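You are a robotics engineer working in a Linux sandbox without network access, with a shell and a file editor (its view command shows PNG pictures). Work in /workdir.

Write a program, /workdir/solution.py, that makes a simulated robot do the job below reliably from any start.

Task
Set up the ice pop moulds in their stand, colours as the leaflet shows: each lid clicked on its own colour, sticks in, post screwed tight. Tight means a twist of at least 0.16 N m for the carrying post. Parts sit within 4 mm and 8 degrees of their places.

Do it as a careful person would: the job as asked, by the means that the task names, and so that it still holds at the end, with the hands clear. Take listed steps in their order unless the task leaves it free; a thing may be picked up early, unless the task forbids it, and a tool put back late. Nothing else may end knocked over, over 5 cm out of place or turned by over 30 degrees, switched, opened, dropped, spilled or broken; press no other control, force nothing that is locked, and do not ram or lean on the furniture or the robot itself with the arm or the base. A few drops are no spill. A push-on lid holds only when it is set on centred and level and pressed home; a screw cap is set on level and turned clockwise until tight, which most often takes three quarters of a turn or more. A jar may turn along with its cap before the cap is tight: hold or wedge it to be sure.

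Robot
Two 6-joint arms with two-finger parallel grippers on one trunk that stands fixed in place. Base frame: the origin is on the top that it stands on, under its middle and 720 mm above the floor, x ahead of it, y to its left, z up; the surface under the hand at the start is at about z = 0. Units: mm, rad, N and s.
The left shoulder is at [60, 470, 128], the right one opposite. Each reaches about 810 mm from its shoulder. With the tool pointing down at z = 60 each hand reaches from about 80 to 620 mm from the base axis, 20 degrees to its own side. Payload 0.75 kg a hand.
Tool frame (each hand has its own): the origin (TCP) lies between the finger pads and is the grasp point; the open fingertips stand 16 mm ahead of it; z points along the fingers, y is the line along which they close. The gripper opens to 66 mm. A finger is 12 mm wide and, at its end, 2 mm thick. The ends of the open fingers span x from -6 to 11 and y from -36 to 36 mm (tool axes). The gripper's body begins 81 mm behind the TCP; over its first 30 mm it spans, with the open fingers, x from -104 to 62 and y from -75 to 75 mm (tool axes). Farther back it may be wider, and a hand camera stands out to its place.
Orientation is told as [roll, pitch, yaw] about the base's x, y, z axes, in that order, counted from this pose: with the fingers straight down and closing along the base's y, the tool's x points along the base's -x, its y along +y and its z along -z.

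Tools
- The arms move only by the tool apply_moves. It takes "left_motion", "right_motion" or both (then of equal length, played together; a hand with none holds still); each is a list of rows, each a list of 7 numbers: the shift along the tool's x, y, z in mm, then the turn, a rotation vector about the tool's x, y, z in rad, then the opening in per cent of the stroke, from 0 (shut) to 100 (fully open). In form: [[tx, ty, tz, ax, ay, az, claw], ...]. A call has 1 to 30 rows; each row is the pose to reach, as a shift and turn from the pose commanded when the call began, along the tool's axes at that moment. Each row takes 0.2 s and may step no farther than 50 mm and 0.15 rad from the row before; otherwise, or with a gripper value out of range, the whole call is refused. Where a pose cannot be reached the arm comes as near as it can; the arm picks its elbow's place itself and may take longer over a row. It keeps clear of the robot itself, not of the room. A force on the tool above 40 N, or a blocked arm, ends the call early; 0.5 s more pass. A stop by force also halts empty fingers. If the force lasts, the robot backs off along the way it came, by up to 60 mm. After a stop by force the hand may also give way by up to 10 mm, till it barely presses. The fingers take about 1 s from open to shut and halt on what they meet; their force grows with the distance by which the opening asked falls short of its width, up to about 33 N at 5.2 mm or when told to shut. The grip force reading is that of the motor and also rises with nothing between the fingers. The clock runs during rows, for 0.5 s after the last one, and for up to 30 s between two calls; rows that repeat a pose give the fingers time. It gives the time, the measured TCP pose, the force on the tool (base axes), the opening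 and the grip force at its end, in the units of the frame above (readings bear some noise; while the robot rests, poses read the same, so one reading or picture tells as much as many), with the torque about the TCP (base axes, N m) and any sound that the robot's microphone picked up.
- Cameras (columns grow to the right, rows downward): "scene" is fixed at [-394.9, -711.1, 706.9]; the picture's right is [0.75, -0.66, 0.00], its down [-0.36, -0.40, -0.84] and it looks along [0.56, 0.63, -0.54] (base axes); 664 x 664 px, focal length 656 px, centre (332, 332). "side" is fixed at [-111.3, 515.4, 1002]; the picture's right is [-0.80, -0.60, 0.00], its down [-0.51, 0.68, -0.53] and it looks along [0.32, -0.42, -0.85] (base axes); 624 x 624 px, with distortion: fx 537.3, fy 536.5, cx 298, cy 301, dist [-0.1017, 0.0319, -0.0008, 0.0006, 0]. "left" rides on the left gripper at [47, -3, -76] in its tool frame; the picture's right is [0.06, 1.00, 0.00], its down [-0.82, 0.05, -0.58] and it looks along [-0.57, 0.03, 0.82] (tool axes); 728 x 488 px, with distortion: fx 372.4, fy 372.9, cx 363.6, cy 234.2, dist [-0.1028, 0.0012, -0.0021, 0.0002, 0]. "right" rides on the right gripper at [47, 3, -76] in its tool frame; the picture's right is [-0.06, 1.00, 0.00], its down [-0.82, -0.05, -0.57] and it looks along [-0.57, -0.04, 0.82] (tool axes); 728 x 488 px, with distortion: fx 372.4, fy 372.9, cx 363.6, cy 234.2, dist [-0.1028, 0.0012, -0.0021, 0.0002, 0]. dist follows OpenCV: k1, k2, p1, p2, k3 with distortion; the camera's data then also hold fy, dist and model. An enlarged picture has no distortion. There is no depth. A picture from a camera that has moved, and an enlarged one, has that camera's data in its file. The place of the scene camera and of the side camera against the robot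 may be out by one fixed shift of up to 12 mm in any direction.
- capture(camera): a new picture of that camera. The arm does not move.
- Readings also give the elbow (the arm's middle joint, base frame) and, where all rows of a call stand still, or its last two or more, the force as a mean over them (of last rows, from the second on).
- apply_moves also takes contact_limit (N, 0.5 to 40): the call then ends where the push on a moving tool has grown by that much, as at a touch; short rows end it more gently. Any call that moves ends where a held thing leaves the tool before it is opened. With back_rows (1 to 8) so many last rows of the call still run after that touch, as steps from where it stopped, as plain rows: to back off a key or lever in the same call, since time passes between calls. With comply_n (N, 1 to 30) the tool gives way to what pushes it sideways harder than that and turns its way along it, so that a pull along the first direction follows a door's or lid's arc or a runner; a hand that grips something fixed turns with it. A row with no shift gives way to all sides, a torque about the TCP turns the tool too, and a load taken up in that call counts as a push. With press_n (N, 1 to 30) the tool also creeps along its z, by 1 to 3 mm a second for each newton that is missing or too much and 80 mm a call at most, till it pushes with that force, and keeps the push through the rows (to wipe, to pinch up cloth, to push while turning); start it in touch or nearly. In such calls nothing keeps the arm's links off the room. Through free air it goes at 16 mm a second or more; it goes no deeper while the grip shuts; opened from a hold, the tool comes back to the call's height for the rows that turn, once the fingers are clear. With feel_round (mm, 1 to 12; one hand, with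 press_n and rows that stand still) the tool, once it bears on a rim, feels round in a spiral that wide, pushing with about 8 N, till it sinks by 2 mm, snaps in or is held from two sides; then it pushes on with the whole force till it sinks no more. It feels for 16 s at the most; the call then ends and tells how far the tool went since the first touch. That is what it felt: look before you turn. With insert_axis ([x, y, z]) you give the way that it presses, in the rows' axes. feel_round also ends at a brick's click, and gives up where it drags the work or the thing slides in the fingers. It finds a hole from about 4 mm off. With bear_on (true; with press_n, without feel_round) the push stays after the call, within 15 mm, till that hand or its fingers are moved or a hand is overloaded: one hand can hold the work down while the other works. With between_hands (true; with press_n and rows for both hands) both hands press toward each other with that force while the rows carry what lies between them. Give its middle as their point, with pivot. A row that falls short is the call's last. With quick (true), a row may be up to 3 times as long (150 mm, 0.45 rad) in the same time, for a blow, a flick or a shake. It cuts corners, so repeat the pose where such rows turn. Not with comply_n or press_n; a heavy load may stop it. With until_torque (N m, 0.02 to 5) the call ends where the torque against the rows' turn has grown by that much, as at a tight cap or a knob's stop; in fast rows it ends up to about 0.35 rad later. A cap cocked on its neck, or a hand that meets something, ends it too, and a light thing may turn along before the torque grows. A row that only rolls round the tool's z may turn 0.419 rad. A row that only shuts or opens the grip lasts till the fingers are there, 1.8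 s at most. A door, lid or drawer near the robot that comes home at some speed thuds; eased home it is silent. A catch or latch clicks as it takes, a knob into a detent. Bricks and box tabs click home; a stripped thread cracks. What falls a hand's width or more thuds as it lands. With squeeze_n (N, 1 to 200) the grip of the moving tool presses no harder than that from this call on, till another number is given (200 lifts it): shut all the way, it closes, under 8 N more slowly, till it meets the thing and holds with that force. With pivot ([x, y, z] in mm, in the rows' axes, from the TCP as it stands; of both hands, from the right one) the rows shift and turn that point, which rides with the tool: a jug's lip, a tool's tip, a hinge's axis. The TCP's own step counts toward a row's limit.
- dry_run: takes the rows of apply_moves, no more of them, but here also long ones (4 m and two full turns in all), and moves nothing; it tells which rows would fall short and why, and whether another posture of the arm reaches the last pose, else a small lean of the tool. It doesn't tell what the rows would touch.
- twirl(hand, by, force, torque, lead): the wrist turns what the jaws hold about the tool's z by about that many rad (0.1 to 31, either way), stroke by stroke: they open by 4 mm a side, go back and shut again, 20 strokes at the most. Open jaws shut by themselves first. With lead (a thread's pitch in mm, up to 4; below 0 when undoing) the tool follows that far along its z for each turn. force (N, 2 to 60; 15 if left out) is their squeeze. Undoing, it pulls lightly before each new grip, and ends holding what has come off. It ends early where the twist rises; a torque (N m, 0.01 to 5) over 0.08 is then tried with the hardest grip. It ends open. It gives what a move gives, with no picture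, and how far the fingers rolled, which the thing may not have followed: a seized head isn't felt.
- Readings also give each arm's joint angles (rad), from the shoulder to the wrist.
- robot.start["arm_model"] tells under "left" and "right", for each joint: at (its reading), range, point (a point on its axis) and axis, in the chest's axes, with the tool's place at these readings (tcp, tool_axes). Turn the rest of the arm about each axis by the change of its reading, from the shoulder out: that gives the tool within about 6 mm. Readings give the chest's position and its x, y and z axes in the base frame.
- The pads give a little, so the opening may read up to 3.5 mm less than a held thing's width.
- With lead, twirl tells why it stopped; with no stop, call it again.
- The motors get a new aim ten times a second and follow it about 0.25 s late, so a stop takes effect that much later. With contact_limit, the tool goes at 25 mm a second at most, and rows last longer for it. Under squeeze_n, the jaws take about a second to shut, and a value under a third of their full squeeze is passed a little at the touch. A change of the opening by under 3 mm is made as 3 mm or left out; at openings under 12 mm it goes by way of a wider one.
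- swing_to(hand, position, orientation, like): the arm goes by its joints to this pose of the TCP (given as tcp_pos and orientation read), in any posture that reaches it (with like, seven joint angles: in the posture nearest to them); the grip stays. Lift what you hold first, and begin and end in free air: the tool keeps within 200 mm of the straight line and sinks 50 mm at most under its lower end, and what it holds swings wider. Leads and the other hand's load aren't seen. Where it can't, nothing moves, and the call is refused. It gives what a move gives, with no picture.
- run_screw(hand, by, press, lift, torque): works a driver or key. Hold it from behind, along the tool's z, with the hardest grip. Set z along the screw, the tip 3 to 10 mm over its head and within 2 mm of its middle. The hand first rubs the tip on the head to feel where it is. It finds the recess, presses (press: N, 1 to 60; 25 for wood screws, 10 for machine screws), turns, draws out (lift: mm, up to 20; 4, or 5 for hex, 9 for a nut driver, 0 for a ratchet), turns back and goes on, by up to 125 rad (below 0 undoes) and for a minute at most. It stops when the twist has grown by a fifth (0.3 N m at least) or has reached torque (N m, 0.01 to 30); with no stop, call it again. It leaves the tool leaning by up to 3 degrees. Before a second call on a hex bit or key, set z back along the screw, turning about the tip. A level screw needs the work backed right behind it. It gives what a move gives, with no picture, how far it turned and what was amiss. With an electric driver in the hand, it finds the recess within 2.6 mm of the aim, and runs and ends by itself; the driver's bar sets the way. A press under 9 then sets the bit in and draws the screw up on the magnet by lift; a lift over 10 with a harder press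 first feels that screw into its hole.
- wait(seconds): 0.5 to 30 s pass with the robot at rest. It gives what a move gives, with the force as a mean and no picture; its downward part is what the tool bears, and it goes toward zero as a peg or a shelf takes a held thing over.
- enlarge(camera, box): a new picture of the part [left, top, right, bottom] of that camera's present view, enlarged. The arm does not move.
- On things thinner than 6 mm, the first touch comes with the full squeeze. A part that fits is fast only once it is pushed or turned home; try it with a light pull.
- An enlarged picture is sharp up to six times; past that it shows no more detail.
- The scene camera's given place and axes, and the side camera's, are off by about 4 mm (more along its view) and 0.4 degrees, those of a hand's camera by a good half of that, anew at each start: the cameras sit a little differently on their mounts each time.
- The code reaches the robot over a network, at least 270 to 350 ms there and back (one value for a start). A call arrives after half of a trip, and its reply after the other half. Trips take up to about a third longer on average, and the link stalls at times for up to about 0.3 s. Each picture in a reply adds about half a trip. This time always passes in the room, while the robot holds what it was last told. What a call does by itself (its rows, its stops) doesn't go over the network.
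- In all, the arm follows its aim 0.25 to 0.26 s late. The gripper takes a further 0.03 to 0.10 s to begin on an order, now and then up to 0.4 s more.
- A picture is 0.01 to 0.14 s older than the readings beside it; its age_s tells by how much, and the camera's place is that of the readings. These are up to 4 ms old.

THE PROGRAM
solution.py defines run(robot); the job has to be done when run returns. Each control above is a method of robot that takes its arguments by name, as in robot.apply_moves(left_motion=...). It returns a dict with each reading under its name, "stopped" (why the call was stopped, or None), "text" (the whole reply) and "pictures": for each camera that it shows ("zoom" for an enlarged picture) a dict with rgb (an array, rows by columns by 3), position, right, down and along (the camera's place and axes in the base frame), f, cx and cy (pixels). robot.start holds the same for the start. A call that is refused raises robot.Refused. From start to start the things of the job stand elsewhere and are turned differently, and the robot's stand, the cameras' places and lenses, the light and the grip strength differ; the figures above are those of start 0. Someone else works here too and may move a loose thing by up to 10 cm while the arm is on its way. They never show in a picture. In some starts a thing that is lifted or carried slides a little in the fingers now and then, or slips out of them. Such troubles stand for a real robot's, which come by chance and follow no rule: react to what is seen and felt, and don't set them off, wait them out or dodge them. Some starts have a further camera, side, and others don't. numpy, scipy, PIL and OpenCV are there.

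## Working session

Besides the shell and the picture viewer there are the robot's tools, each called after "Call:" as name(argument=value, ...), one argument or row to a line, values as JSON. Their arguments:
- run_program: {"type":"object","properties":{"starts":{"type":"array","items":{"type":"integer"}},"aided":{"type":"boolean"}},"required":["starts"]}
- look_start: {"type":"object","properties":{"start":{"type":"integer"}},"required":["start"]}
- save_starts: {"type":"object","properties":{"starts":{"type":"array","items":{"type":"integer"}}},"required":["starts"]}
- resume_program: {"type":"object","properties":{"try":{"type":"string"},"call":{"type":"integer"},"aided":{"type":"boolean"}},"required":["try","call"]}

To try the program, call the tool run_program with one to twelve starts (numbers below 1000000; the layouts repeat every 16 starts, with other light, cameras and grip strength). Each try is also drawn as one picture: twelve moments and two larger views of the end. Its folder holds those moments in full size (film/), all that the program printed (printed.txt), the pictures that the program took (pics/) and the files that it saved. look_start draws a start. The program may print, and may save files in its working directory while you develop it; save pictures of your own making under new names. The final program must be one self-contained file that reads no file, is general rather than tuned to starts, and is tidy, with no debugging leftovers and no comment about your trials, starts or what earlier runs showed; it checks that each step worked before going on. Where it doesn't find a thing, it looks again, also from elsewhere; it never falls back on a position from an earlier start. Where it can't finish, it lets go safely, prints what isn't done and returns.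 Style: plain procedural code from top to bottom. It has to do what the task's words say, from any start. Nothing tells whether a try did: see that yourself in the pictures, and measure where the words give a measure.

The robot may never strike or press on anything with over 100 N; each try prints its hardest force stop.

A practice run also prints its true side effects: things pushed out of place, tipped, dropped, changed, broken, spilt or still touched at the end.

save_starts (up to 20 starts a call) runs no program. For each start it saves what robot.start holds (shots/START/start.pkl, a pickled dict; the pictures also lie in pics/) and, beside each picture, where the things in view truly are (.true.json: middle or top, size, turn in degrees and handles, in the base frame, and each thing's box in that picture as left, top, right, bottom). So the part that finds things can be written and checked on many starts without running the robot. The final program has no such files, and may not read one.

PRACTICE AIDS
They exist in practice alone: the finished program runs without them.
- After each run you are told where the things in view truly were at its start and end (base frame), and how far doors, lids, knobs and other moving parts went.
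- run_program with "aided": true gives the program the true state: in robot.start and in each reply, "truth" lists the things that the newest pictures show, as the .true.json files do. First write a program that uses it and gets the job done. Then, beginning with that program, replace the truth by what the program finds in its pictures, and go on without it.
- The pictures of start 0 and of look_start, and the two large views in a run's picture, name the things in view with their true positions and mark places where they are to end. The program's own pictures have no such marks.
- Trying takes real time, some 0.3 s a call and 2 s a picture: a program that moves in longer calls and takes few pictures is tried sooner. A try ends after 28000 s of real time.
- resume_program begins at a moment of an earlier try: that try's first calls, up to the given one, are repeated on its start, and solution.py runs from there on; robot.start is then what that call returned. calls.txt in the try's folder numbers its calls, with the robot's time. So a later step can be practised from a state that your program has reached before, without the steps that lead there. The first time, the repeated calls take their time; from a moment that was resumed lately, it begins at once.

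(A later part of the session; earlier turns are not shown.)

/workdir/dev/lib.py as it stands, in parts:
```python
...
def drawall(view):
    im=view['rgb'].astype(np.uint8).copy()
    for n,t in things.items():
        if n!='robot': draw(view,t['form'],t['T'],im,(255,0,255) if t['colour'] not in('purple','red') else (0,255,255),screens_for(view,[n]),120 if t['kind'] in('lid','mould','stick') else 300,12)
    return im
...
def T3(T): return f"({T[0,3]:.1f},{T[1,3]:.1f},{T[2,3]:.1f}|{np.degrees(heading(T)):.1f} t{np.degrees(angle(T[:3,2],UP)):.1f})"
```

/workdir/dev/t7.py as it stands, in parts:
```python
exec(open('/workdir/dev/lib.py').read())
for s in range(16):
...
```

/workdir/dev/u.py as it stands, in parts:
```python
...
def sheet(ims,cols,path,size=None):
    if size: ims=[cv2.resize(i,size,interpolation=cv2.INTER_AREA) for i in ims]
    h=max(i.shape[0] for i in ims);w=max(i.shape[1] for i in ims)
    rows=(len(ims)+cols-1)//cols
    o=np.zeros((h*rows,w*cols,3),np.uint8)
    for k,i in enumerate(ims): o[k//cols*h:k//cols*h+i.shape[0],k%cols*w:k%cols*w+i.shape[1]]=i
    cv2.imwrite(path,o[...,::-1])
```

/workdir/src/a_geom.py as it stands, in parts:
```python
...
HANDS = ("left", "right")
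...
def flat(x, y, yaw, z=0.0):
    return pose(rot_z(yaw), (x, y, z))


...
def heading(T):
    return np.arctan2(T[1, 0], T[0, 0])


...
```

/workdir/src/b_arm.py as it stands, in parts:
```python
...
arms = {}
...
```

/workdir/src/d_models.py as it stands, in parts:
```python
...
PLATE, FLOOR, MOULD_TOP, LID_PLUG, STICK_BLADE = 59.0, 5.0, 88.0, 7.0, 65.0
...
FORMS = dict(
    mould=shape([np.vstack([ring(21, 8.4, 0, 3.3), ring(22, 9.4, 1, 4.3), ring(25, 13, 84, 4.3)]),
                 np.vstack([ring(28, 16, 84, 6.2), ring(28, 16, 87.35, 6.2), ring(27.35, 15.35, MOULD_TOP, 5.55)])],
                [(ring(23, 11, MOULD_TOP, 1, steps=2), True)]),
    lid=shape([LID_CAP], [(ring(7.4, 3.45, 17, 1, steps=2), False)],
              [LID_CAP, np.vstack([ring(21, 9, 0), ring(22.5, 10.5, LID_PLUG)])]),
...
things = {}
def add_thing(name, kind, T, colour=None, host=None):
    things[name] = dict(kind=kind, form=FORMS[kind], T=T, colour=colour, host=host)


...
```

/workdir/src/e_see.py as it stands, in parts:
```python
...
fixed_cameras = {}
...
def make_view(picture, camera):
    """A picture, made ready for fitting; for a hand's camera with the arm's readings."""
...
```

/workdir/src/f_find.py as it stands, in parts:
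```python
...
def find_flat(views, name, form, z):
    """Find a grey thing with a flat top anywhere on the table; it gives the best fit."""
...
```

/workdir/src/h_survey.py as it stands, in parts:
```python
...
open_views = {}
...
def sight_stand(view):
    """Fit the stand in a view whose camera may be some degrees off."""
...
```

```bash
cd /workdir; cat src/c_shape.py src/d_models.py
```

```text
# ---------------------------------------------------------------- shapes

def ring(a, b, z, r=0.0, x=0.0, y=0.0, steps=4):
    """A level rectangle with half sides a and b and corner radius r."""
    points = []
    for k, (i, j) in enumerate(((1, 1), (-1, 1), (-1, -1), (1, -1))):
        for t in (k + np.linspace(0, 1, steps + 1 if r else 1)) * np.pi / 2:
            points.append((x + i * (a - r) + r * np.cos(t), y + j * (b - r) + r * np.sin(t), z))
    return np.array(points)


def circle(r, z, x=0.0, y=0.0, n=24):
    t = np.arange(n) * 2 * np.pi / n
    return np.c_[x + r * np.cos(t), y + r * np.sin(t), np.full(n, float(z))]


def box(x0, x1, y0, y1, z0, z1):
    return np.array(list(itertools.product((x0, x1), (y0, y1), (z0, z1))), float)


def turned(*sections, x=0.0, y=0.0, n=16):
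    """A round solid from its (radius, height) sections."""
    return np.vstack([circle(r, z, x, y, n) for r, z in sections])


def creases(points):
    """The planes of a convex solid, and its edges with the normals of their two faces."""
    hull = ConvexHull(points)
    normals = hull.equations[:, :3]
    edges = [(points[np.delete(corners, n)], (normals[i], normals[j]))
             for i, corners in enumerate(hull.simplices) for n, j in enumerate(hull.neighbors[i])
             if j > i and normals[i] @ normals[j] < 0.999999]
    return np.unique(hull.equations.round(4), axis=0), edges


def shape(solids, rims=(), bulk=None, plain=()):
    """A shape from convex solids (point sets) and the rims of the holes in their tops.

    A rim is (points, sharp); the far side of a rim that is not sharp is not looked for.
    The bulk is what can be bumped into, and the plain solids lack the thing's colour.
    """
    planes, edges = [], []
    for k, points in enumerate(solids):
        sides, lines = creases(points)
        planes.append(sides)
        edges += [(ends, faces, k, points.mean(0), False) for ends, faces in lines]
    for points, sharp in rims:
        for a, b in zip(points, np.roll(points, -1, 0)):
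            wall = unit(np.cross(UP, b - a))
            edges.append(((a, b), (UP, wall), -1, (a + b) / 2 - wall, sharp))
    form = dict(zip(("ends", "faces", "owner", "inner", "sharp"), map(np.array, zip(*edges))))
    hulls = [creases(points) for points in bulk or solids]
    skin = np.vstack([np.linspace(a, b, int(norm(a - b) / 6) + 2) for _, lines in hulls for (a, b), _ in lines])
    corners = np.vstack(bulk or solids)
    middle = (corners.min(0) + corners.max(0)) / 2
    form.update(planes=planes, painted=~np.isin(form["owner"], plain), bulk=[sides for sides, _ in hulls],
                skin=skin[np.unique((skin / 4).round(), axis=0, return_index=True)[1]], corners=corners,
                box=(corners.min(0), corners.max(0)), middle=middle, radius=norm(corners - middle, axis=1).max())
    return form


def distance(form, T, P, most=30.0):
    """How far the nearest of the points P stays from a shape at the pose T, up to a limit."""
    P = apply(inv(T), P)
    P = P[((P > form["box"][0] - most) & (P < form["box"][1] + most)).all(1)]
    return min([most] + [(P @ planes[:, :3].T + planes[:, 3]).max(1).min() for planes in form["bulk"] if len(P)])


def gap(form, T, other, U):
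    A, B = apply(T, form["corners"]), apply(U, other["corners"])
    if (A.min(0) > B.max(0) + 30).any() or (B.min(0) > A.max(0) + 30).any():
        return 30.0
    return min(distance(form, T, apply(U, other["skin"])), distance(other, U, apply(T, form["skin"])))


def resting(form, down):
    """The pose in which a shape lies on the face nearest to that direction, its middle over the origin."""
    normals = ConvexHull(form["corners"]).equations[:, :3]
    face = normals[(normals @ down).argmax()]
    axis = np.cross(face, -UP) if abs(face[2]) < 0.999 else np.array([1.0, 0, 0])
    R = Rotation.from_rotvec(unit(axis) * angle(face, -UP)).as_matrix()
    x, y, _ = R @ form["middle"]
    return pose(R, (-x, -y, -(form["corners"] @ R[2]).min()))


# ---------------------------------------------------------------- the things

def stick_solids(x=0.0, y=0.0, z=0.0):
    top = [(9.8 * np.cos(t), side, 98.2 + 9.8 * np.sin(t)) for t in np.linspace(0, np.pi, 9) for side in (-3.9, 3.9)]
    return [np.vstack([ring(9.8, 3.9, 65), top]) + (x, y, z), box(-5.4, 5.4, -1.5, 1.5, 0, 65) + (x, y, z)]


def tray_like(a, b, z, x, y, sharp):
    return [(ring(a, b, z, 0, i * x, j * y), sharp) for j in (-1, 1) for i in (1, 0, -1)]


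PLATE, FLOOR, MOULD_TOP, LID_PLUG, STICK_BLADE = 59.0, 5.0, 88.0, 7.0, 65.0
SLOTS = [shift(85 * i, 40 * j, FLOOR) for j in (-1, 1) for i in (1, 0, -1)]
STICK_SEATS = [shift(45 * i, 22 * j, 7) for i in (-1, 0, 1) for j in (-1, 1)]
LEAFLET_LEAN = pose(rot_y(np.radians(30)))
PANEL = apply(LEAFLET_LEAN, [(0, -126 + 43 * i, 65 - 21 * j) for j in (-1, 1) for i in (1, 0, -1)] + [(0, -126, 65)])

LID_CAP = np.vstack([ring(28, 16, LID_PLUG, 6.2), ring(28, 16, 15.5, 6.2), ring(27.1, 15.1, 17, 5.3)])
STUD = turned((3.9, PLATE), (3.9, PLATE + 11), (3, PLATE + 12), n=12)
BLOCK = box(-115, 75, -40, 40, 0, 41)
SHEET = apply(LEAFLET_LEAN, box(0, 0.5, -210, 210, 0, 300))
FORMS = dict(
    mould=shape([np.vstack([ring(21, 8.4, 0, 3.3), ring(22, 9.4, 1, 4.3), ring(25, 13, 84, 4.3)]),
                 np.vstack([ring(28, 16, 84, 6.2), ring(28, 16, 87.35, 6.2), ring(27.35, 15.35, MOULD_TOP, 5.55)])],
                [(ring(23, 11, MOULD_TOP, 1, steps=2), True)]),
    lid=shape([LID_CAP], [(ring(7.4, 3.45, 17, 1, steps=2), False)],
              [LID_CAP, np.vstack([ring(21, 9, 0), ring(22.5, 10.5, LID_PLUG)])]),
    stick=shape(stick_solids()),
    post=shape([turned((8, 0), (8, 98)), turned((8, 98), (15, 102), (15, 120.3), (12, 124))], plain=[0]),
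    stand=shape([box(-135, 135, -70, 70, PLATE - 0.3, PLATE), box(-134.5, 134.5, -69, 69, FLOOR - 0.3, FLOOR), STUD]
                + [turned((4.8, FLOOR), (4.8, PLATE - 3), x=125 * i, y=60 * j, n=12) for i in (-1, 1) for j in (-1, 1)],
                tray_like(25.1, 13.3, PLATE, 85, 40, False), [box(-135, 135, -70, 70, 0, PLATE), STUD]),
    block=shape([BLOCK], [(circle(9, 41, -90, 0, 12), True)]),
    tray=shape([box(-107, 107, -62, 62, 0, 23)], tray_like(23.4, 11.5, 23, 69.5, 35, True)),
    leaflet=shape([SHEET], bulk=[np.vstack([SHEET, [(192, -210, 0), (192, 210, 0)]])]),
    robot=shape([turned((58, 0), (58, 50), (36, 110), n=12), np.vstack([circle(26, 100, n=8), circle(26, 580, -150, n=8)])]
                + [turned(*size, x=60, y=y, n=8) for y in (-470, 470) for size in (((112, 0), (112, 12)), ((72, 0), (72, 170)))]))
FULL_BLOCK = shape([BLOCK] + [s for T in STICK_SEATS for s in stick_solids(*T[:3, 3])], [(circle(9, 41, -90, 0, 12), True)])


def finger(opening, side, sections):
    """A finger from its sections: (z, least x, most x, inner face, outer face)."""
    return np.array([(x, side * (opening / 2 + y), z) for z, x0, x1, y0, y1 in sections for x in (x0, x1) for y in (y0, y1)])


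FINGER_TIP = ((16, -1, 9, -0.07, 1.75), (-50, -25, 22, 6.65, 30.9))
FINGER = ((16, -2, 10, 0, 2), (-31, -18.5, 19, 4.7, 23.5), (-51, -26, 27, 6.7, 27.5), (-73, -28, 29, 8, 27.5))
HAND_BODY = [box(-21, 19, -76, 76, -110, -73), box(-41, 30, -76, 76, -110, -86), box(18, 62, -13, 13, -110, -72),
             box(-118, -38, -24, 24, -140, -91), turned((40, -110), (40, -235), n=8)]


@functools.lru_cache(None)
def finger_shape(opening):
    return shape([finger(opening, side, FINGER) for side in (-1, 1)])


@functools.lru_cache(None)
def hand_shape(opening):
    return shape([finger(opening, side, FINGER) for side in (-1, 1)] + HAND_BODY)


things = {}


def add_thing(name, kind, T, colour=None, host=None):
    things[name] = dict(kind=kind, form=FORMS[kind], T=T, colour=colour, host=host)


def move_thing(name, T):
    """Give a thing a new pose; what sits in it goes along."""
    change = T @ inv(things[name]["T"])
    things[name]["T"] = T
    for other, thing in things.items():
        if thing["host"] == name:
            move_thing(other, change @ thing["T"])


def rides_on(name, host):
    return name is not None and (name == host or rides_on(things[name]["host"], host))
```

```bash
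cd /workdir; cat src/e_see.py src/f_find.py
```

```text
# ---------------------------------------------------------------- pictures

HUES = dict(red=(-1, 15), orange=(28, 13), yellow=(52, 13), green=(122, 42), blue=(212, 26), purple=(274, 28))

fixed_cameras = {}


def camera_pose(picture):
    U, _, V = np.linalg.svd(np.c_[picture["right"], picture["down"], picture["along"]])
    return pose(U @ V, picture["position"])


def make_view(picture, camera):
    """A picture, made ready for fitting; for a hand's camera with the arm's readings."""
    rgb = cv2.GaussianBlur(picture["rgb"].astype(np.float32), (0, 0), 0.8)
    r, g, b = rgb.transpose(2, 0, 1)
    view = dict(camera=camera, T=camera_pose(picture), rgb=rgb, maps={}, size=np.array(rgb.shape[1::-1]),
                lab=np.dstack([(r + g + b) / 3, r - g, (r + g) / 2 - b]),
                f=np.array([picture["f"], picture.get("fy", picture["f"])]), c=np.array([picture["cx"], picture["cy"]]),
                dist=np.array(picture.get("dist", np.zeros(5)), float))
    if camera in HANDS:
        view.update(read=arms[camera]["read"], width=arms[camera]["width"])
    return correct_view(view)


def correct_view(view):
    """Put the view's camera where the calibration says that it is."""
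    camera = view["camera"]
    if camera in HANDS:
        view["tool"] = forward(camera, view["read"] + arms[camera]["offset"])
        view["T"] = view["tool"] @ arms[camera]["mount"]
    else:
        view["T"] = fixed_cameras.setdefault(camera, view["T"])
    return view


def look(robot, camera):
    return make_view(robot.capture(camera=camera)["pictures"][camera], camera)


def project(view, P):
    """Pixels of points that are given in the camera's frame."""
    z = np.maximum(P[..., 2], 1.0)
    x, y = P[..., 0] / z, P[..., 1] / z
    k1, k2, p1, p2, k3 = view["dist"]
    r2 = np.minimum(x * x + y * y, 2.5)
    k = 1 + r2 * (k1 + r2 * (k2 + r2 * k3))
    u = x * k + 2 * p1 * x * y + p2 * (r2 + 2 * x * x)
    v = y * k + 2 * p2 * x * y + p1 * (r2 + 2 * y * y)
    return np.stack([u, v], -1) * view["f"] + view["c"]


def pixels(view, P):
    return project(view, apply(inv(view["T"]), P))


def in_picture(view, P, border=4):
    P = apply(inv(view["T"]), P)
    u = project(view, P)
    return (P[..., 2] > 15) & (u > border).all(-1) & (u < view["size"] - 1 - border).all(-1)


def rays(view, u):
    K = np.array([[view["f"][0], 0, view["c"][0]], [0, view["f"][1], view["c"][1]], [0, 0, 1]])
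    xy = cv2.undistortPoints(np.array(u, float).reshape(-1, 1, 2), K, view["dist"])[:, 0]
    return unit(np.c_[xy, np.ones(len(xy))]) @ view["T"][:3, :3].T


def at_height(view, u, z):
    d = rays(view, u)
    return view["T"][:3, 3] + d * ((z - view["T"][2, 3]) / np.minimum(d[:, 2], -0.02))[:, None]


def lookup(image, u):
    u = np.ascontiguousarray(u, np.float32)
    return cv2.remap(image, u, None, cv2.INTER_LINEAR, borderMode=cv2.BORDER_CONSTANT)


def colour_map(view, colour):
    """How well each pixel has that colour, from 0 to 1."""
    if "hsv" not in view["maps"]:
        view["maps"]["hsv"] = cv2.cvtColor(view["rgb"], cv2.COLOR_RGB2HSV).transpose(2, 0, 1)
    if colour not in view["maps"]:
        h, s, v = view["maps"]["hsv"]
        if colour == "dark":
            m = np.clip((0.64 - v / np.percentile(v[::4, ::4], 88)) / 0.12, 0, 1) * np.clip((32 - s * v) / 10, 0, 1)
        else:
            hue, width = HUES[colour]
            off = abs((h - hue + 180) % 360 - 180)
            least = 0.40 if colour == "red" else 0.24
            m = np.clip((width - off) / 4 + 0.5, 0, 1) * np.clip((s - least) / 0.12, 0, 1)
            m = m * np.clip((s * v - 10) / 10, 0, 1)
        view["maps"][colour] = m.astype(np.float32)
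    return view["maps"][colour]


def clear_map(view):
    """1 where the robot does not hide the table."""
    if "clear" not in view["maps"]:
        if view["camera"] in HANDS:
            mask = np.zeros(view["size"][::-1], np.uint8)
            skin = finger_shape(round(view["width"]))["skin"]
            for side in (-1, 1):
                u = pixels(view, apply(view["tool"], skin[(skin[:, 1] * side > 0) & (skin[:, 2] > -60)]))
                cv2.fillConvexPoly(mask, cv2.convexHull(u.astype(np.int32)), 1)
        else:
            mask = cv2.morphologyEx((colour_map(view, "dark") > 0.5).astype(np.uint8), cv2.MORPH_OPEN, np.ones((21, 21)))
        view["maps"]["clear"] = 1 - cv2.dilate(mask, np.ones((9, 9))).astype(np.float32)
    return view["maps"]["clear"]


def visible(view, P):
    return in_picture(view, P) * lookup(clear_map(view), pixels(view, P).reshape(-1, P.shape[-2], 2)).reshape(P.shape[:-1])


def edge_tensor(lab):
    """How the edges run at each pixel, as a normalised structure tensor."""
    lab = cv2.GaussianBlur(lab, (0, 0), 1.0)
    gx, gy = cv2.Sobel(lab, cv2.CV_32F, 1, 0) / 8, cv2.Sobel(lab, cv2.CV_32F, 0, 1) / 8
    A = np.dstack([(gx * gx).sum(2), (gx * gy).sum(2), (gy * gy).sum(2)])
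    return A / (A[..., :1] + A[..., 2:] + 7)


def edge_map(view, blur):
    if "edges" not in view["maps"]:
        view["maps"]["edges"] = edge_tensor(view["lab"])
    key = ("edges", round(blur))
    if key not in view["maps"]:
        view["maps"][key] = cv2.GaussianBlur(view["maps"]["edges"], (0, 0), max(key[1], 0.5))
    return view["maps"][key]


def edge_strength(A, n):
    """The share of an edge that runs across the normal n, less that of other edges."""
    return A[..., 0] * (n[..., 0] ** 2 - 0.4) + 2 * A[..., 1] * n[..., 0] * n[..., 1] + A[..., 2] * (n[..., 1] ** 2 - 0.4)


def behind(planes, eye, P, margin):
    """Which of the points P a convex solid, grown by the margin, hides from the eye."""
    start = planes[:, :3] @ eye + planes[:, 3] - margin
    slope = (P - eye) @ planes[:, :3].T
    t = -start / np.where(abs(slope) < 1e-9, 1e-9, slope)
    enter = np.where(slope < 0, t, 0).max(1)
    leave = np.where(slope >= 0, t, 1).min(1)
    return enter < np.minimum(leave, 1)


def hidden(eye, P, screens):
    """Which points are hidden by any of the screens, each (shape, pose, margin)."""
    out = np.zeros(len(P), bool)
    way = P - eye
    length = norm(way, axis=1)
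    for form, T, margin in screens:
        to_middle = apply(T, form["middle"]) - eye
        along = np.clip(way @ to_middle / length, 0, length)
        near = ~out & (norm(way * (along / length)[:, None] - to_middle, axis=1) < form["radius"] + margin)
        if near.any():
            back = inv(T)
            for planes in form["bulk"]:
                out[near] |= behind(planes, apply(back, eye), apply(back, P[near]), margin)
    return out


def outline(view, form, T, screens=(), most=260):
    """The visible edge points of a shape at the pose T, in the shape's own frame."""
    C = inv(view["T"]) @ T
    eye = inv(C)[:3, 3]
    ends, owner = form["ends"], form["owner"]
    facing = np.einsum("ijk,ik->ij", form["faces"], unit(eye - ends.mean(1)))
    rim = (facing[:, 0] > 0.15) & (form["sharp"] | (facing[:, 1] < 0.1))
    index = np.flatnonzero(np.where(owner < 0, rim, facing[:, 0] * facing[:, 1] <= 0))
    u = project(view, apply(C, ends[index]))
    lengths = np.minimum(norm(u[:, 1] - u[:, 0], axis=1), 900)
    step = max(3.0, lengths.sum() / most)
    reach = np.cumsum(lengths)
    at = np.arange(step / 2, reach[-1], step)
    k = np.searchsorted(reach, at)
    t = ((reach[k] - at) / lengths[k])[:, None]
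    index = index[k]
    X = ends[index, 0] * (1 - t) + ends[index, 1] * t
    across = unit(np.cross(ends[index, 1] - ends[index, 0], X - eye))
    across *= np.sign(((X - form["inner"][index]) * across).sum(1))[:, None]
    keep = (in_picture if view["camera"] in HANDS else visible)(view, apply(T, X)) > 0.5
    solo = owner[index] >= 0
    for k, planes in enumerate(form["planes"]):
        other = owner[index] != k
        keep &= ~(other & behind(planes, eye, X + 0.3 * across, -0.1))
        solo &= ~(other & behind(planes, eye, X + 1.0 * across + unit(X - eye) * 400, 0))
    if keep.any():
        keep[keep] = ~hidden(view["T"][:3, 3], apply(T, X[keep]), screens)
    return dict(X=X[keep], across=across[keep], solo=solo[keep], painted=form["painted"][index[keep]],
                along=unit(ends[index, 1] - ends[index, 0])[keep], whole=len(X))


def edge_pixels(view, C, edge):
    """Pixels and outward normals of edge points; C holds one or more poses in the camera's frame."""
    R, p = np.swapaxes(C[..., :3, :3], -1, -2), C[..., None, :3, 3]
    u = project(view, edge["X"] @ R + p)
    t = unit(project(view, (edge["X"] + 0.1 * edge["along"]) @ R + p) - u)
    n = t[..., ::-1] * [1, -1]
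    out = project(view, (edge["X"] + 0.1 * edge["across"]) @ R + p) - u
    return u, n * np.sign((n * out).sum(-1, keepdims=True))


def match_edges(view, C, edge, colour, reach):
    """For each edge point the likeliest edge in the picture, within reach pixels across it."""
    u, n = edge_pixels(view, C, edge)
    s = np.arange(-reach - 1.5, reach + 1.6, 0.5)
    grid = u[:, None] + s[None, :, None] * n[:, None]
    t = n[:, None, ::-1] * [1, -1]
    profile = sum(lookup(view["lab"], grid + k * t) for k in (-2, -1, 0, 1, 2)) / 5
    g = norm(profile[:, 4:] - profile[:, :-4], axis=2)
    s, grid = s[2:-2], grid[:, 2:-2]
    score = np.sqrt(np.minimum(g, 60)) * np.exp(-0.5 * (s / (reach + 0.5)) ** 2)
    score *= (g >= np.roll(g, 1, 1)) & (g >= np.roll(g, -1, 1)) & (g > 4)
    score *= (grid > 3).all(-1) & (grid < view["size"] - 4).all(-1)
    score[:, [0, -1]] = 0
    if colour:
        M = colour_map(view, colour)
        score *= (lookup(M, grid - 2.5 * n[:, None]) > 0.4) | ~edge["painted"][:, None]
        if colour in HUES:
            score *= np.where(edge["solo"][:, None], 1 - 0.8 * lookup(M, grid + 2.5 * n[:, None]), 1)
    best = score.argmax(1).clip(1, len(s) - 2)
    rows = np.arange(len(u))
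    a, b, c = g[rows, best - 1], g[rows, best], g[rows, best + 1]
    offset = s[best] + np.clip(0.25 * (a - c) / np.minimum(a - 2 * b + c, -1e-6), -0.3, 0.3)
    weight = np.minimum(b / 14, 1) * (score[rows, best] > 0)
    return u + offset[:, None] * n, n, weight


def twists(x):
    T = np.tile(np.eye(4), (len(x), 1, 1))
    T[:, :3, :3] = Rotation.from_rotvec(x[:, 3:]).as_matrix()
    T[:, :3, 3] = x[:, :3]
    return T


def search(views, form, colour, T, pivot, sigma, screens, start):
    """The twist about the pivot, within a few sigma, whose outline lies best on the pictures' edges."""
    rng = np.random.default_rng(0)
    rest = inv(pivot) @ T
    pool, spread = start[None], 1.2
    for level in range(4):
        x = pool[rng.integers(len(pool), size=700)] + rng.normal(size=(700, 6)) * sigma * spread
        x[:len(pool)] = pool
        poses = pivot @ twists(x) @ rest
        score, count = np.zeros(len(x)), 0
        for view, around in zip(views, screens):
            edge = outline(view, form, poses[0], around, 110)
            if len(edge["X"]) < 4:
                continue
            u, n = edge_pixels(view, inv(view["T"]) @ poses, edge)
            blur = np.clip(np.median(norm(u - u[0], axis=2)) * 0.16, 1, 6) if level == 0 else max(1, 3 - level)
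            score += edge_strength(lookup(edge_map(view, blur), u), n).sum(1) * (1 + blur / 3)
            if colour:
                M = colour_map(view, colour)
                step = (1.5 + 1.5 * blur) * n
                score += (lookup(M, u - step) - lookup(M, u + step) * edge["solo"]) @ edge["painted"] * 0.6
            count += len(edge["X"])
        score = score / max(count, 1) - 0.002 * ((x / sigma) ** 2).sum(1)
        pool = x[np.argsort(-score)[:(14, 8, 4, 1)[level]]]
        spread *= 0.42
    return pool[0]


def fit(views, form, colour, T, pivot, sigma, screens, coarse=True, reaches=(6, 4, 3, 2, 2)):
    """Fit a shape's pose to the views, from the guess T.

    The pose may differ from the guess by a twist about the pivot with deviations sigma.
    It gives the pose, the share of the visible outline that was found, and how sure each part of the twist is.
    """
    sigma = np.array(sigma, float)
    rest = inv(pivot) @ T
    x = search(views, form, colour, T, pivot, sigma, screens, np.zeros(6)) if coarse else np.zeros(6)
    nudges = np.r_[np.zeros((1, 6)), np.diag([0.05] * 3 + [0.0005] * 3)]
    result = dict(T=T, quality=0.0, count=0, seen=0.0, info=np.zeros((6, 6)), x=x)
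    for reach in reaches:
        found, whole = [], 0
        for view, around in zip(views, screens):
            now = pivot @ twist(x) @ rest
            edge = outline(view, form, now, around)
            whole += edge["whole"]
            if len(edge["X"]) >= 4:
                found.append((view, edge["X"]) + match_edges(view, inv(view["T"]) @ now, edge, colour, reach))
        if not found:
            return result
        weight = np.concatenate([f[4] for f in found])
        for _ in range(3):
            poses = pivot @ twists(x + nudges) @ rest
            gaps = []
            for view, X, target, n, _ in found:
                C = inv(view["T"]) @ poses
                gaps.append(((project(view, X @ np.swapaxes(C[:, :3, :3], 1, 2) + C[:, None, :3, 3]) - target) * n).sum(2))
            gaps = np.hstack(gaps)
            J = (gaps[1:] - gaps[0]).T / nudges[1:].sum(1)
            w = weight / (1 + (gaps[0] / (0.35 * reach)) ** 2) * min(1, 40 / len(weight)) / 0.6 ** 2
            info = (J * w[:, None]).T @ J
            x = x - np.linalg.solve(info + np.diag(sigma ** -2), J.T @ (w * gaps[0]) + x / sigma ** 2)
        good = (weight > 0) & (abs(gaps[0]) < 1.3)
        result = dict(T=pivot @ twist(x) @ rest, quality=float(good.mean()), count=int(good.sum()),
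                      seen=len(good) / whole, info=info, x=x)
    return result




# ---------------------------------------------------------------- finding things

CELL = 3.0
TABLE = np.stack(np.meshgrid(np.arange(-60, 700, CELL), np.arange(-630, 630, CELL), [0.0]), -1)[:, :, 0]


def screens_for(view, but=()):
    """What may hide things in a view: the fingers and the other known things."""
    screens = [(t["form"], t["T"], 2.0) for name, t in things.items() if name not in but]
    if view["camera"] in HANDS:
        screens.append((finger_shape(round(view["width"])), view["tool"], 1.0))
    return screens


def middle_of(name):
    return apply(things[name]["T"], things[name]["form"]["middle"])


def overhead_edges(views, z):
    """The views' edges, laid onto the level plane at height z and averaged."""
    total, weight = 0, 0.7
    for view in views:
        P = TABLE + (0, 0, z)
        near = norm(P - view["T"][:3, 3], axis=2) < (600 if view["camera"] in HANDS else 2000)
        seen = cv2.erode((visible(view, P) * near).astype(np.float32), np.ones((5, 5)))[..., None]
        total = total + edge_tensor(lookup(view["lab"], pixels(view, P))) * seen
        weight = weight + seen
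    return cv2.GaussianBlur(total / weight, (0, 0), 1.0)


def flat_candidates(views, form, z, count):
    """The poses on the table at which the edges of a shape's top, at height z, fit the views best."""
    A = overhead_edges(views, z)
    ends = form["ends"][(abs(form["ends"][:, :, 2] - z) < 0.1).all(1)]
    X = np.vstack([np.linspace(a, b, int(norm(a - b) / CELL) + 1) for a, b in ends])
    N = np.vstack([np.tile(unit(np.cross(UP, b - a)), (int(norm(a - b) / CELL) + 1, 1)) for a, b in ends])
    half = int(norm(X[:, :2], axis=1).max() / CELL) + 2
    best, best_yaw = np.full(A.shape[:2], -1.0), np.zeros(A.shape[:2])
    for yaw in np.radians(np.arange(0, 360, 3)):
        at = (X @ rot_z(yaw).T / CELL + half).round().astype(int)
        score = 0
        for k in range(3):
            kernel = np.zeros((2 * half + 1,) * 2, np.float32)
            np.add.at(kernel, (at[:, 1], at[:, 0]), edge_strength(np.eye(3)[k], N @ rot_z(yaw).T) / len(X))
            score = score + cv2.filter2D(A[..., k], -1, kernel, borderType=cv2.BORDER_CONSTANT)
        best_yaw = np.where(score > best, yaw, best_yaw)
        best = np.maximum(score, best)
    found = []
    for _ in range(count):
        i, j = np.unravel_index(best.argmax(), best.shape)
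        found.append(flat(*TABLE[i, j, :2], best_yaw[i, j]))
        best[max(i - 5, 0):i + 6, max(j - 5, 0):j + 6] = -1
    return found


def fit_alone(view, name, form, T, sigma, colour=None, coarse=True):
    """Fit a thing in one view; sigma is (sideways, up, tilt, turn), about its middle."""
    side, up, tilt, turn = sigma
    return fit([view], form, colour, T, shift(*apply(T, form["middle"])), (side, side, up, tilt, tilt, turn),
               [screens_for(view, [name])], coarse)


def find_flat(views, name, form, z):
    """Find a grey thing with a flat top anywhere on the table; it gives the best fit."""
    fits = []
    for T in flat_candidates(views, form, z, 3):
        P = apply(T, form["corners"])
        for view in sorted(views, key=lambda v: -visible(v, P).sum() / norm(v["T"][:3, 3] - T[:3, 3]) ** 0.5)[:3]:
            fits.append(fit_alone(view, name, form, T, (5, 1, 0.005, 0.03)))
    return max(fits, key=lambda f: f["quality"] * f["seen"] ** 0.5)
```

```bash
cd /workdir; cat src/g_travel.py src/h_survey.py dev/exp7.py dev/lib.py dev/mk.sh
```

```text
# ---------------------------------------------------------------- getting about

WALL = 690.0


class Failed(Exception):
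    """A step did not work; the message says why."""


def clearance(hand, T, opening, load=None, but=(), load_but=()):
    """The least gap between the things and a hand at the pose T, with its forearm and its load (form, grip)."""
    form = hand_shape(round(opening))
    corners = apply(T, form["corners"])
    forearm = np.linspace(*elbow_and_wrist(hand, joints_for(hand, T)), 12)
    least = min(30.0, 3 * corners[:, 2].min(), WALL - corners[:, 0].max())
    for name, thing in things.items():
        if name in but:
            continue
        least = min(least, gap(form, T, thing["form"], thing["T"]))
        if forearm[:, 2].min() < 330:
            least = min(least, distance(thing["form"], thing["T"], forearm, 65.0) - 35)
        if load and name not in load_but:
            least = min(least, gap(load[0], T @ load[1], thing["form"], thing["T"]))
    return least


def load_of(hand):
    name = arms[hand]["holds"]
    return (things[name]["form"], arms[hand]["grip"]) if name else None


def clearance_now(hand, T):
    arm = arms[hand]
    return clearance(hand, T, arm["width"], load_of(hand), [n for n in things if rides_on(n, arm["holds"])])


def raised(hand, T, height):
    """The pose above T at which the hand and its load pass over that height, drawn in until it can be reached."""
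    load = load_of(hand)
    low = apply(T, hand_shape(66)["corners"])[:, 2].min()
    if load:
        low = min(low, apply(T @ load[1], load[0]["corners"])[:, 2].min())
    T = shift(0, 0, max(height - low, 0)) @ T
    for _ in range(30):
        q = joints_for(hand, T)
        if leeway(hand, q) > 0:
            break
        out = np.array([np.cos(q[0]), np.sin(q[0]), 0])
        T = shift(*out * (-8 if q[2] < 1.5 else 8)) @ T
    return np.clip(q, LOWEST + arms[hand]["offset"], HIGHEST + arms[hand]["offset"])


def path_margin(hand, path, enough):
    """By how much a joint path keeps clear beyond what is asked: 15 mm, or near its ends what they have."""
    ends = [forward(hand, q) for q in (path[0], path[-1])]
    at_ends = [clearance_now(hand, T) for T in ends]
    worst = np.inf
    for a, b in zip(path, path[1:]):
        count = int(abs(b - a) @ (500, 500, 400, 200, 200, 120) / 25) + 1
        for q in np.linspace(a, b, count + 1)[1:]:
            T = forward(hand, q)
            asked = min([15] + [c - 2 + 0.1 * norm(T[:3, 3] - E[:3, 3]) for c, E in zip(at_ends, ends)])
            worst = min(worst, clearance_now(hand, T) - asked)
            if worst < enough:
                return worst
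    return worst


def travel(robot, hand, T):
    """Go to a pose by a way that keeps clear of all known things and passes over loose ones."""
    here, start, goal = tool(hand), joints(hand), joints_for(hand, T)
    ways = [[raised(hand, here, h), raised(hand, T, h)] for h in (125, 165, 210, 270)]
    if norm(here[:2, 3] - T[:2, 3]) < 45 and abs(goal - start).max() < 0.5:
        ways.insert(0, [])
    rng = np.random.default_rng(0)
    for _ in range(30):
        via = [shift(*rng.normal(size=2) * 35, 0) @ U for U in (here, blend(here, T, 0.5), T)]
        ways.append([raised(hand, U, rng.uniform(110, 260)) for U in via])
    best, margin = None, -6.0
    for way in ways:
        found = path_margin(hand, [start] + way + [goal], margin)
        if found > margin:
            best, margin = way, found
        if margin >= 0:
            break
    if best is None:
        raise Failed("no clear way for the %s hand" % hand)
    reply = drive(robot, hand, [q for q in best if min(abs(q - start).max(), abs(q - goal).max()) > 0.01] + [goal])
    check_move(hand, reply, T, 25)


def check_move(hand, reply, T, within):
    if reply["stopped"] or norm(tool(hand)[:3, 3] - T[:3, 3]) > within:
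        raise Failed("the %s hand did not get there (%s)" % (hand, reply["stopped"]))


def park(robot, hand):
    T = tool_pose(270, 1.15 * SHOULDERS[hand][1], 270)
    if norm(tool(hand)[:3, 3] - T[:3, 3]) > 40:
        travel(robot, hand, T)


def other_hand(hand):
    return HANDS[1 - HANDS.index(hand)]


@functools.lru_cache(None)
def lookouts(hand):
    """Tool poses, high over the table, from which a hand's camera can look."""
    inward = -np.sign(SHOULDERS[hand][1])
    poses = []
    for r, turn, z, yaw, pitch in itertools.product((220, 310, 400, 480), range(-30, 101, 18), (190, 300),
                                                    range(-135, 136, 45), (-0.4, 0.0, 0.35)):
        a = inward * np.radians(turn)
        x, y = SHOULDERS[hand][:2] + r * np.array([np.cos(a), np.sin(a)])
        T = tool_pose(x, y, z, a + np.radians(yaw), pitch)
        if leeway(hand, joints_for(hand, T)) > 0.05 and apply(T, hand_shape(66)["corners"])[:, 0].max() < 370 + 0.55 * z:
            poses.append(T)
    return np.array(poses)


def sight(view, P):
    """How well a hand's camera, like that of the view, would see the points P from each lookout."""
    hand = view["camera"]
    cameras = lookouts(hand) @ arms[hand]["mount"]
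    way = P[None] - cameras[:, None, :3, 3]
    length = norm(way, axis=2)
    Q = way @ cameras[:, :3, :3]
    seen = lookup(clear_map(view), project(view, Q)) * (Q[..., 2] > 0.6 * length)
    return seen * np.clip((640 - length) / 320, 0, 1) * np.clip(-way[..., 2] / length / 0.35 - 1.2, 0, 1)


def look_out(robot, hand, value):
    """Take a picture from the best-valued lookout that is clear and can be reached."""
    park(robot, other_hand(hand))
    for k in np.argsort(-value)[:60]:
        if clearance_now(hand, lookouts(hand)[k]) > 29:
            travel(robot, hand, lookouts(hand)[k])
            return k, look(robot, hand)
    raise Failed("no place to look from")


# ---------------------------------------------------------------- calibration and survey

open_views = {}


def calibrate_mount(view):
    """Find where a hand's camera sits, from the edges of the fingers in its picture."""
    hand = view["camera"]
    tips = shape([finger(view["width"], side, FINGER_TIP) for side in (-1, 1)])
    knuckles = shape([finger(view["width"], side, ((-14, -5, 40, 8, 60), (-70, -15, 40, 0, 60))) for side in (-1, 1)])
    found = fit([view], tips, "dark", view["tool"], view["T"], (1.6, 1.6, 3.5, 0.003, 0.003, 0.003),
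                [[(knuckles, view["tool"], 0)]])
    if found["quality"] > 0.7:
        arms[hand]["mount"] = inv(found["T"]) @ view["T"]
        open_views[hand] = correct_view(view)
    return found["quality"] > 0.7


def sight_stand(view):
    """Fit the stand in a view whose camera may be some degrees off."""
    form, T = FORMS["stand"], things["stand"]["T"]
    fingers = screens_for(view, things)
    pivot = view["tool"] @ shift(0, 0, -HAND_LENGTH)
    fits = []
    for spread in (0.012, 0.03, 0.06):
        rough = fit([view], form, None, T, pivot, (8, 8, 8, spread, spread, spread), [fingers])
        fits.append(fit([view], form, None, rough["T"], rough["T"] @ shift(0, 0, PLATE), (4, 4, 4, 0.04, 0.04, 0.04),
                        [fingers], False))
        if fits[-1]["quality"] > 0.8:
            break
    return max(fits, key=lambda f: f["count"] * f["quality"])


def solve_offsets(sightings):
    """The joints' offsets and the stand's place that explain the sightings (view, pose in the camera, weights)."""
    T = things["stand"]["T"]
    begin = np.r_[T[:2, 3], heading(T), np.zeros(12)]
    spread = np.r_[12, 12, 0.03, np.full(12, 0.05)]
    top = shift(0, 0, PLATE)

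    def residuals(x):
        out = [(x - begin) / spread]
        for view, C, W in sightings:
            hand = view["camera"]
            seen = forward(hand, view["read"] + x[3:].reshape(2, 6)[HANDS.index(hand)]) @ arms[hand]["mount"] @ C
            out.append(W @ untwist(inv(flat(*x[:3]) @ top) @ seen @ top))
        return np.concatenate(out)

    x = least_squares(residuals, np.r_[begin[:3], arms["left"]["offset"], arms["right"]["offset"]],
                      x_scale=spread, loss="soft_l1", f_scale=2).x
    things["stand"]["T"] = flat(*x[:3])
    for hand, offset in zip(HANDS, x[3:].reshape(2, 6)):
        arms[hand]["offset"] = offset


def calibrate_arms(robot):
    """Look at the stand from unlike postures and work out how far each joint's reading is off."""
    sightings, views = [], []
    for hand in HANDS:
        postures = np.array([joints_for(hand, T) for T in lookouts(hand)])
        novelty, good = np.ones(len(postures)), 0
        for _ in range(9):
            marks = apply(things["stand"]["T"], [(x, y, PLATE) for x in (-130, -60, 0, 60, 130) for y in (-65, 0, 65)])
            k, view = look_out(robot, hand, sight(open_views[hand], marks).mean(1) * novelty)
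            novelty *= 1 - 0.9 * np.exp(-norm((postures - postures[k]) * (2, 1.5, 1.5, 1, 1, 0.8), axis=1) ** 2 / 1.5)
            found = sight_stand(view)
            views.append(view)
            if found["quality"] > 0.6 and found["count"] > 50:
                spread = inv(found["info"] + np.diag([0.01] * 3 + [100] * 3)) + np.diag([0.6 ** 2] * 3 + [0.003 ** 2] * 3)
                sightings.append((view, inv(view["T"]) @ found["T"], np.linalg.cholesky(inv(spread)).T))
                solve_offsets(sightings)
                good += 1
            if good == 5:
                break
        if good < 3:
            raise Failed("the %s hand's camera cannot make out the stand" % hand)
    return [correct_view(view) for view in views]


def sweep(robot, views, hand, count):
    """Take more pictures with one hand, of the parts of the table that the views show least."""
    P = TABLE[::13, ::13].reshape(-1, 3) + (0, 0, 15)
    P = P[(P[:, 0] < 620) & (abs(P[:, 1]) < 600)]
    P = P[[min(distance(t["form"], t["T"], p[None]) for t in things.values() if t["colour"] is None) > 5 for p in P]]
    table = sight(open_views[hand], P)
    seen = sum(visible(v, P) * ~hidden(v["T"][:3, 3], P, screens_for(v)) * (norm(P - v["T"][:3, 3], axis=1) < 520)
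               for v in views if v["camera"] in HANDS) + np.zeros(len(P))
    for _ in range(count):
        k, view = look_out(robot, hand, table @ 0.3 ** seen)
        views.append(view)
        seen += table[k]



import pickle
def run(robot):
    np.set_printoptions(precision=2,suppress=True,linewidth=160)
    LOG=[]
    global make_view
    mv=make_view
    def make_view(p,c):
        LOG.append((c,p,arms[c]['read'].copy() if c in HANDS else None,arms[c]['width'] if c in HANDS else None));return mv(p,c)
    try:
        set_up_arms(robot.start);add_thing('robot','robot',np.eye(4))
        for h in HANDS:
            take_aim(robot,h);calibrate_mount(make_view(robot.start['pictures'][h],h))
        for h in HANDS: park(robot,h)
        views=[look(robot,c) for c in robot.start['pictures'] if c not in HANDS]
        f=max((find_flat([v],'stand',FORMS['stand'],PLATE) for v in views),key=lambda f:f['quality']*f['seen']**.5)
        add_thing('stand','stand',flat(*f['T'][:2,3],heading(f['T'])))
        views+=calibrate_arms(robot)
        for h in HANDS[::-1]: sweep(robot,views,h,5)
    finally:
        pickle.dump((LOG,{h:arms[h] for h in HANDS},{k:v for k,v in robot.start.items()}),open('log.pkl','wb'))
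import glob,pickle,sys,json,time
exec(''.join(open(f).read() for f in sorted(glob.glob('/workdir/src/*.py'))))
sys.path.insert(0,'/workdir/dev');from u import sheet
np.set_printoptions(precision=2,suppress=True,linewidth=170)
def draw(view,form,T,im=None,col=(255,0,255),screens=(),most=300,r=14):
    im=view['rgb'].astype(np.uint8).copy() if im is None else im
    e=outline(view,form,T,screens,most)
    if len(e['X']):
        for u in pixels(view,apply(T,e['X'])): cv2.circle(im,(int(u[0]*16),int(u[1]*16)),r,col,-1,cv2.LINE_AA,4)
    return im
def drawall(view):
    im=view['rgb'].astype(np.uint8).copy()
    for n,t in things.items():
        if n!='robot': draw(view,t['form'],t['T'],im,(255,0,255) if t['colour'] not in('purple','red') else (0,255,255),screens_for(view,[n]),120 if t['kind'] in('lid','mould','stick') else 300,12)
    return im
def truth(s):
    o={};st=[]
    for c in('scene','side','left','right'):
        t=json.load(open(f'/workdir/shots/{s%16}/pics/000_{c}.true.json'))
        for x in (t if isinstance(t,list) else t['things']):
            if 'stick' in x['name']:
                if x['centre'] not in [y['centre'] for y in st]: st.append(x)
            else: o[x['name']]=x
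    return o,st
def T3(T): return f"({T[0,3]:.1f},{T[1,3]:.1f},{T[2,3]:.1f}|{np.degrees(heading(T)):.1f} t{np.degrees(angle(T[:3,2],UP)):.1f})"
#!/bin/bash
# usage: mk.sh [extra files] -> solution.py
cd /workdir; cat $(ls src/*.py) "$@" > solution.py; python -m py_compile solution.py && wc -l solution.py
```

```bash
cd /workdir; cat dev/u.py | head -30; cat shots/0/pics/000_scene.true.json | head -c 1500; echo; cat > dev/r1.py <<'E'
exec(open('/workdir/dev/lib.py').read())
def replay(path,s,verbose=True):
    things.clear();fixed_cameras.clear()
    LOG,A,start=pickle.load(open(path,'rb'))
    for h in HANDS: arms[h]=dict(A[h])
    add_thing('robot','robot',np.eye(4))
    views=[]
    for c,p,r,w in LOG:
        if c in HANDS: arms[c].update(read=r,width=w)
        views.append(make_view(p,c))
    open_views.update(left=views[0],right=views[1])
    return views,start
E
cat > dev/t8.py <<'E'
exec(open('/workdir/dev/r1.py').read())
for s in (0,3):
    views,start=replay(f'runs/011_start{s}/log.pkl',s)
    print(s,len(views),[v['camera'] for v in views]);print({h:np.degrees(arms[h]['offset']) for h in HANDS})
    f=find_flat([v for v in views[2:] if v['camera'] in HANDS],'stand',FORMS['stand'],PLATE);print(T3(f['T']),f['quality'])
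    add_thing('stand','stand',flat(*f['T'][:2,3],heading(f['T'])))
    for v in views[2:]:
        if v['camera'] in HANDS:
            g=sight_stand(v); 
            print(v['camera'],v['tool'][:3,3],T3(g['T']),round(g['quality'],2),g['count'],round(g['seen'],2))
    ims=[drawall(v) for v in views[2:]]
    cv2.imwrite(f'v/sv{s}.png',sheet([cv2.resize(i,(364,244)) for i in ims],5)[...,::-1])
E
python dev/t8.py
```

```text
import json,cv2,numpy as np,pickle,glob
def loadpic(path):
    p=json.load(open(path[:-4]+'.json'))
    for k in ('position','right','down','along','dist'):
        if k in p: p[k]=np.array(p[k],float)
    p['rgb']=cv2.imread(path)[...,::-1].copy()
    return p
def ray(p,u,v):
    K=np.array([[p['f'],0,p['cx']],[0,p.get('fy',p['f']),p['cy']],[0,0,1]])
    x,y=cv2.undistortPoints(np.array([[[u,v]]],float),K,p.get('dist',np.zeros(5)))[0,0]
    d=p['right']*x+p['down']*y+p['along']
    return d/np.linalg.norm(d)
def onz(p,u,v,z):
    d=ray(p,u,v); return p['position']+d*(z-p['position'][2])/d[2]
def tri(obs):
    A=np.zeros((3,3));b=np.zeros(3)
    for p,u,v in obs:
        d=ray(p,u,v);M=np.eye(3)-np.outer(d,d);A+=M;b+=M@p['position']
    X=np.linalg.solve(A,b)
    return X,[np.linalg.norm(np.cross(X-p['position'],ray(p,u,v))) for p,u,v in obs]
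def sheet(ims,cols,path,size=None):
    if size: ims=[cv2.resize(i,size,interpolation=cv2.INTER_AREA) for i in ims]
    h=max(i.shape[0] for i in ims);w=max(i.shape[1] for i in ims)
    rows=(len(ims)+cols-1)//cols
    o=np.zeros((h*rows,w*cols,3),np.uint8)
    for k,i in enumerate(ims): o[k//cols*h:k//cols*h+i.shape[0],k%cols*w:k%cols*w+i.shape[1]]=i
    cv2.imwrite(path,o[...,::-1])
{"time_s": 0.0, "things": [{"name": "red mould", "centre": [398.0, 266.0, 44.0], "size": [56.0, 32.0, 88.0], "yaw": -159.0, "tilt": 0, "foot_top_z": [0.0, 88.0], "box": [295, 249, 319, 294]}, {"name": "pop stick", "centre": [248.0, -193.0, 61.0], "size": [20.0, 8.0, 108.0], "yaw": -90.0, "tilt": 0, "foot_top_z": [7.0, 115.0], "box": [413, 364, 427, 403]}, {"name": "orange mould", "centre": [404.0, 80.0, 44.0], "size": [56.0, 32.0, 88.0], "yaw": 138.0, "tilt": 0, "foot_top_z": [0.0, 88.0], "box": [355, 282, 384, 325]}, {"name": "pop stick", "centre": [247.0, -238.0, 61.0], "size": [20.0, 8.0, 108.0], "yaw": -90.0, "tilt": 0, "foot_top_z": [7.0, 115.0], "box": [435, 377, 450, 418]}, {"name": "yellow mould", "centre": [124.0, 104.0, 44.0], "size": [56.0, 32.0, 88.0], "yaw": 21.0, "tilt": 0, "foot_top_z": [0.0, 88.0], "box": [229, 322, 260, 379]}, {"name": "pop stick", "centre": [247.0, -283.0, 61.0], "size": [20.0, 8.0, 108.0], "yaw": -90.0, "tilt": 0, "foot_top_z": [7.0, 115.0], "box": [457, 391, 468, 434]}, {"name": "green mould", "centre": [42.0, 201.0, 44.0], "size": [56.0, 32.0, 88.0], "yaw": -144.0, "tilt": 0, "foot_top_z": [0.0, 88.0], "box": [161, 322, 189, 372]}, {"name": "pop stick", "centre": [204.0, -192.0, 61.0], "size": [20.0, 8.0, 108.0], "yaw": -90.0, "tilt": 0, "foot_top_z": [7.0, 115.0], "box": [394, 375, 407, 417]}, {"name": "blue mould", "centre": [167.0, 277.0, 44.0], "size":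 [56.0, 32.0, 88.0], "yaw": -99.0, "tilt": 0, "foot_top_z": [0.0, 88.0], "box": [199
0 24 ['left', 'right', 'scene', 'side', 'left', 'left', 'left', 'left', 'left', 'right', 'right', 'right', 'right', 'right', 'right', 'right', 'right', 'right', 'right', 'left', 'left', 'left', 'left', 'left']
{'left': array([ 0.32,  0.25, -0.19, -1.99, -0.46, -0.49]), 'right': array([-1.97, -0.31,  0.47,  3.97,  1.59,  0.54])}
(275.1,68.0,0.6|89.2 t0.1) 0.9647058823529412
left [257.63 118.89 298.04] (275.8,68.1,0.1|89.6 t0.4) 0.97 137 0.54
left [289.92  47.54 300.46] (274.4,67.7,0.4|89.4 t0.7) 0.98 139 0.55
left [251.07 121.62 191.33] (274.5,69.2,0.4|89.4 t0.7) 0.99 134 0.52
left [118.88 167.23 299.68] (274.4,68.6,-0.4|89.5 t0.7) 0.97 167 0.67
left [351.66 200.16 300.18] (274.7,67.9,0.3|89.6 t0.2) 0.94 119 0.48
right [298.34 -62.69 192.35] (275.1,67.9,0.7|89.2 t0.3) 0.96 165 0.66
right [156.94  -2.24 301.44] (275.5,68.6,-0.1|89.5 t1.2) 0.97 128 0.51
right [ 263.02 -119.52  302.73] (274.3,69.6,0.4|89.6 t0.3) 0.97 150 0.6
right [142.85 -77.46 300.24] (275.5,67.4,-0.7|89.5 t0.8) 0.95 162 0.66
right [ 261.13 -122.59  189.8 ] (274.7,66.7,-0.6|89.0 t0.7) 0.9 114 0.48
right [ 278.57 -446.4   190.52] (275.1,68.0,0.0|89.2 t0.0) 0.0 0 0.0
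right [ 343.57 -344.4   189.05] (275.1,68.0,0.0|89.2 t0.0) 0.0 0 0.0
right [ 224.36 -323.4   299.37] (275.1,68.0,0.0|89.2 t0.0) 0.0 0 0.0
right [ 415.71 -149.24  300.94] (275.1,68.0,0.0|89.2 t0.0) 0.0 0 0.0
right [  37.86 -250.72  300.56] (271.9,66.6,1.6|89.1 t0.2) 0.96 50 0.2
left [279.88 445.91 298.92] (273.1,68.9,1.2|89.6 t0.5) 0.93 98 0.4
left [457.42 428.16 299.8 ] (273.3,69.2,1.5|89.6 t0.1) 0.98 100 0.39
left [279.06 447.16 300.4 ] (275.1,68.0,0.0|89.2 t0.0) 0.0 0 0.0
left [ 36.14 251.01 190.45] (275.1,68.0,0.0|89.2 t0.0) 0.0 0 0.0
left [497.04 275.02 299.81] (274.7,69.3,1.3|89.6 t0.2) 0.96 156 0.62Traceback (most recent call last):
  File "/workdir/dev/t8.py", line 12, in <module>
    cv2.imwrite(f'v/sv{s}.png',sheet([cv2.resize(i,(364,244)) for i in ims],5)[...,::-1])
                               ~~~~~^^^^^^^^^^^^^^^^^^^^^^^^^^^^^^^^^^^^^^^^^^
TypeError: sheet() missing 1 required positional argument: 'path'
```

```bash
cd /workdir; sed -i "s#cv2.imwrite(f'v/sv{s}.png',sheet.*#sheet(ims,5,f'v/sv{s}.png',(364,244))#" dev/t8.py; python dev/t8.py | tail -24
```

```text
left [497.04 275.02 299.81] (274.7,69.3,1.3|89.6 t0.2) 0.96 156 0.62
3 24 ['left', 'right', 'scene', 'side', 'left', 'left', 'left', 'left', 'left', 'right', 'right', 'right', 'right', 'right', 'right', 'right', 'right', 'right', 'right', 'left', 'left', 'left', 'left', 'left']
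{'left': array([-1.05,  0.3 , -0.1 ,  2.18, -1.91, -4.07]), 'right': array([-0.59,  0.42, -0.06,  0.57,  0.02, -1.51])}
(277.5,-31.0,0.1|89.5 t0.2) 0.8978494623655914
left [263.2  118.94 298.6 ] (277.4,-29.2,0.4|89.6 t0.2) 0.96 162 0.65
left [160.41   2.38 300.01] (277.2,-31.5,-1.1|89.5 t0.9) 0.91 134 0.57
left [265.12 115.97 302.43] (277.9,-31.3,1.0|89.5 t0.2) 0.94 139 0.57
left [144.34  71.26 302.31] (276.8,-29.2,-0.3|89.5 t0.8) 0.89 134 0.58
left [262.97 120.03 191.29] (277.3,-28.1,0.7|89.6 t0.3) 0.95 98 0.4
right [304.51 -55.89 297.66] (277.3,-29.9,-0.5|89.7 t0.2) 0.97 131 0.52
right [ 263.43 -125.36  299.87] (276.4,-29.7,1.7|89.9 t1.1) 0.93 124 0.52
right [ 214.36 -204.33  190.17] (278.0,-30.9,-0.3|89.5 t0.5) 0.92 172 0.72
right [159.79  -4.1  192.12] (276.3,-30.8,0.0|89.1 t0.6) 0.82 125 0.59
right [ 356.81 -203.36  299.96] (277.9,-29.9,-1.0|89.5 t0.3) 0.93 144 0.6
right [ 279.37 -447.33  190.14] (277.5,-31.0,0.0|89.5 t0.0) 0.0 0 0.0
right [ 364.24 -534.69  189.56] (277.5,-31.0,0.0|89.5 t0.0) 0.0 0 0.0
right [  36.94 -251.47  190.  ] (281.0,-29.3,-2.5|89.4 t0.9) 0.9 45 0.19
right [ 364.35 -533.67  189.33] (277.5,-31.0,0.0|89.5 t0.0) 0.0 0 0.0
right [ 497.52 -274.29  300.45] (276.9,-29.7,0.3|89.6 t0.6) 0.96 138 0.55
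left [279.77 448.01 190.68] (277.5,-31.0,0.0|89.5 t0.0) 0.0 0 0.0
left [279.32 446.92 300.51] (273.9,-27.7,2.2|88.4 t1.3) 0.89 72 0.31
left [456.82 427.77 299.92] (279.3,-26.9,1.9|90.0 t0.7) 0.98 86 0.34
left [ 37.1  250.95 190.43] (278.5,-30.3,-3.8|89.5 t1.1) 0.92 35 0.15
left [425.49 307.13 300.47] (277.5,-31.0,0.0|89.5 t0.0) 0.0 0 0.0
```

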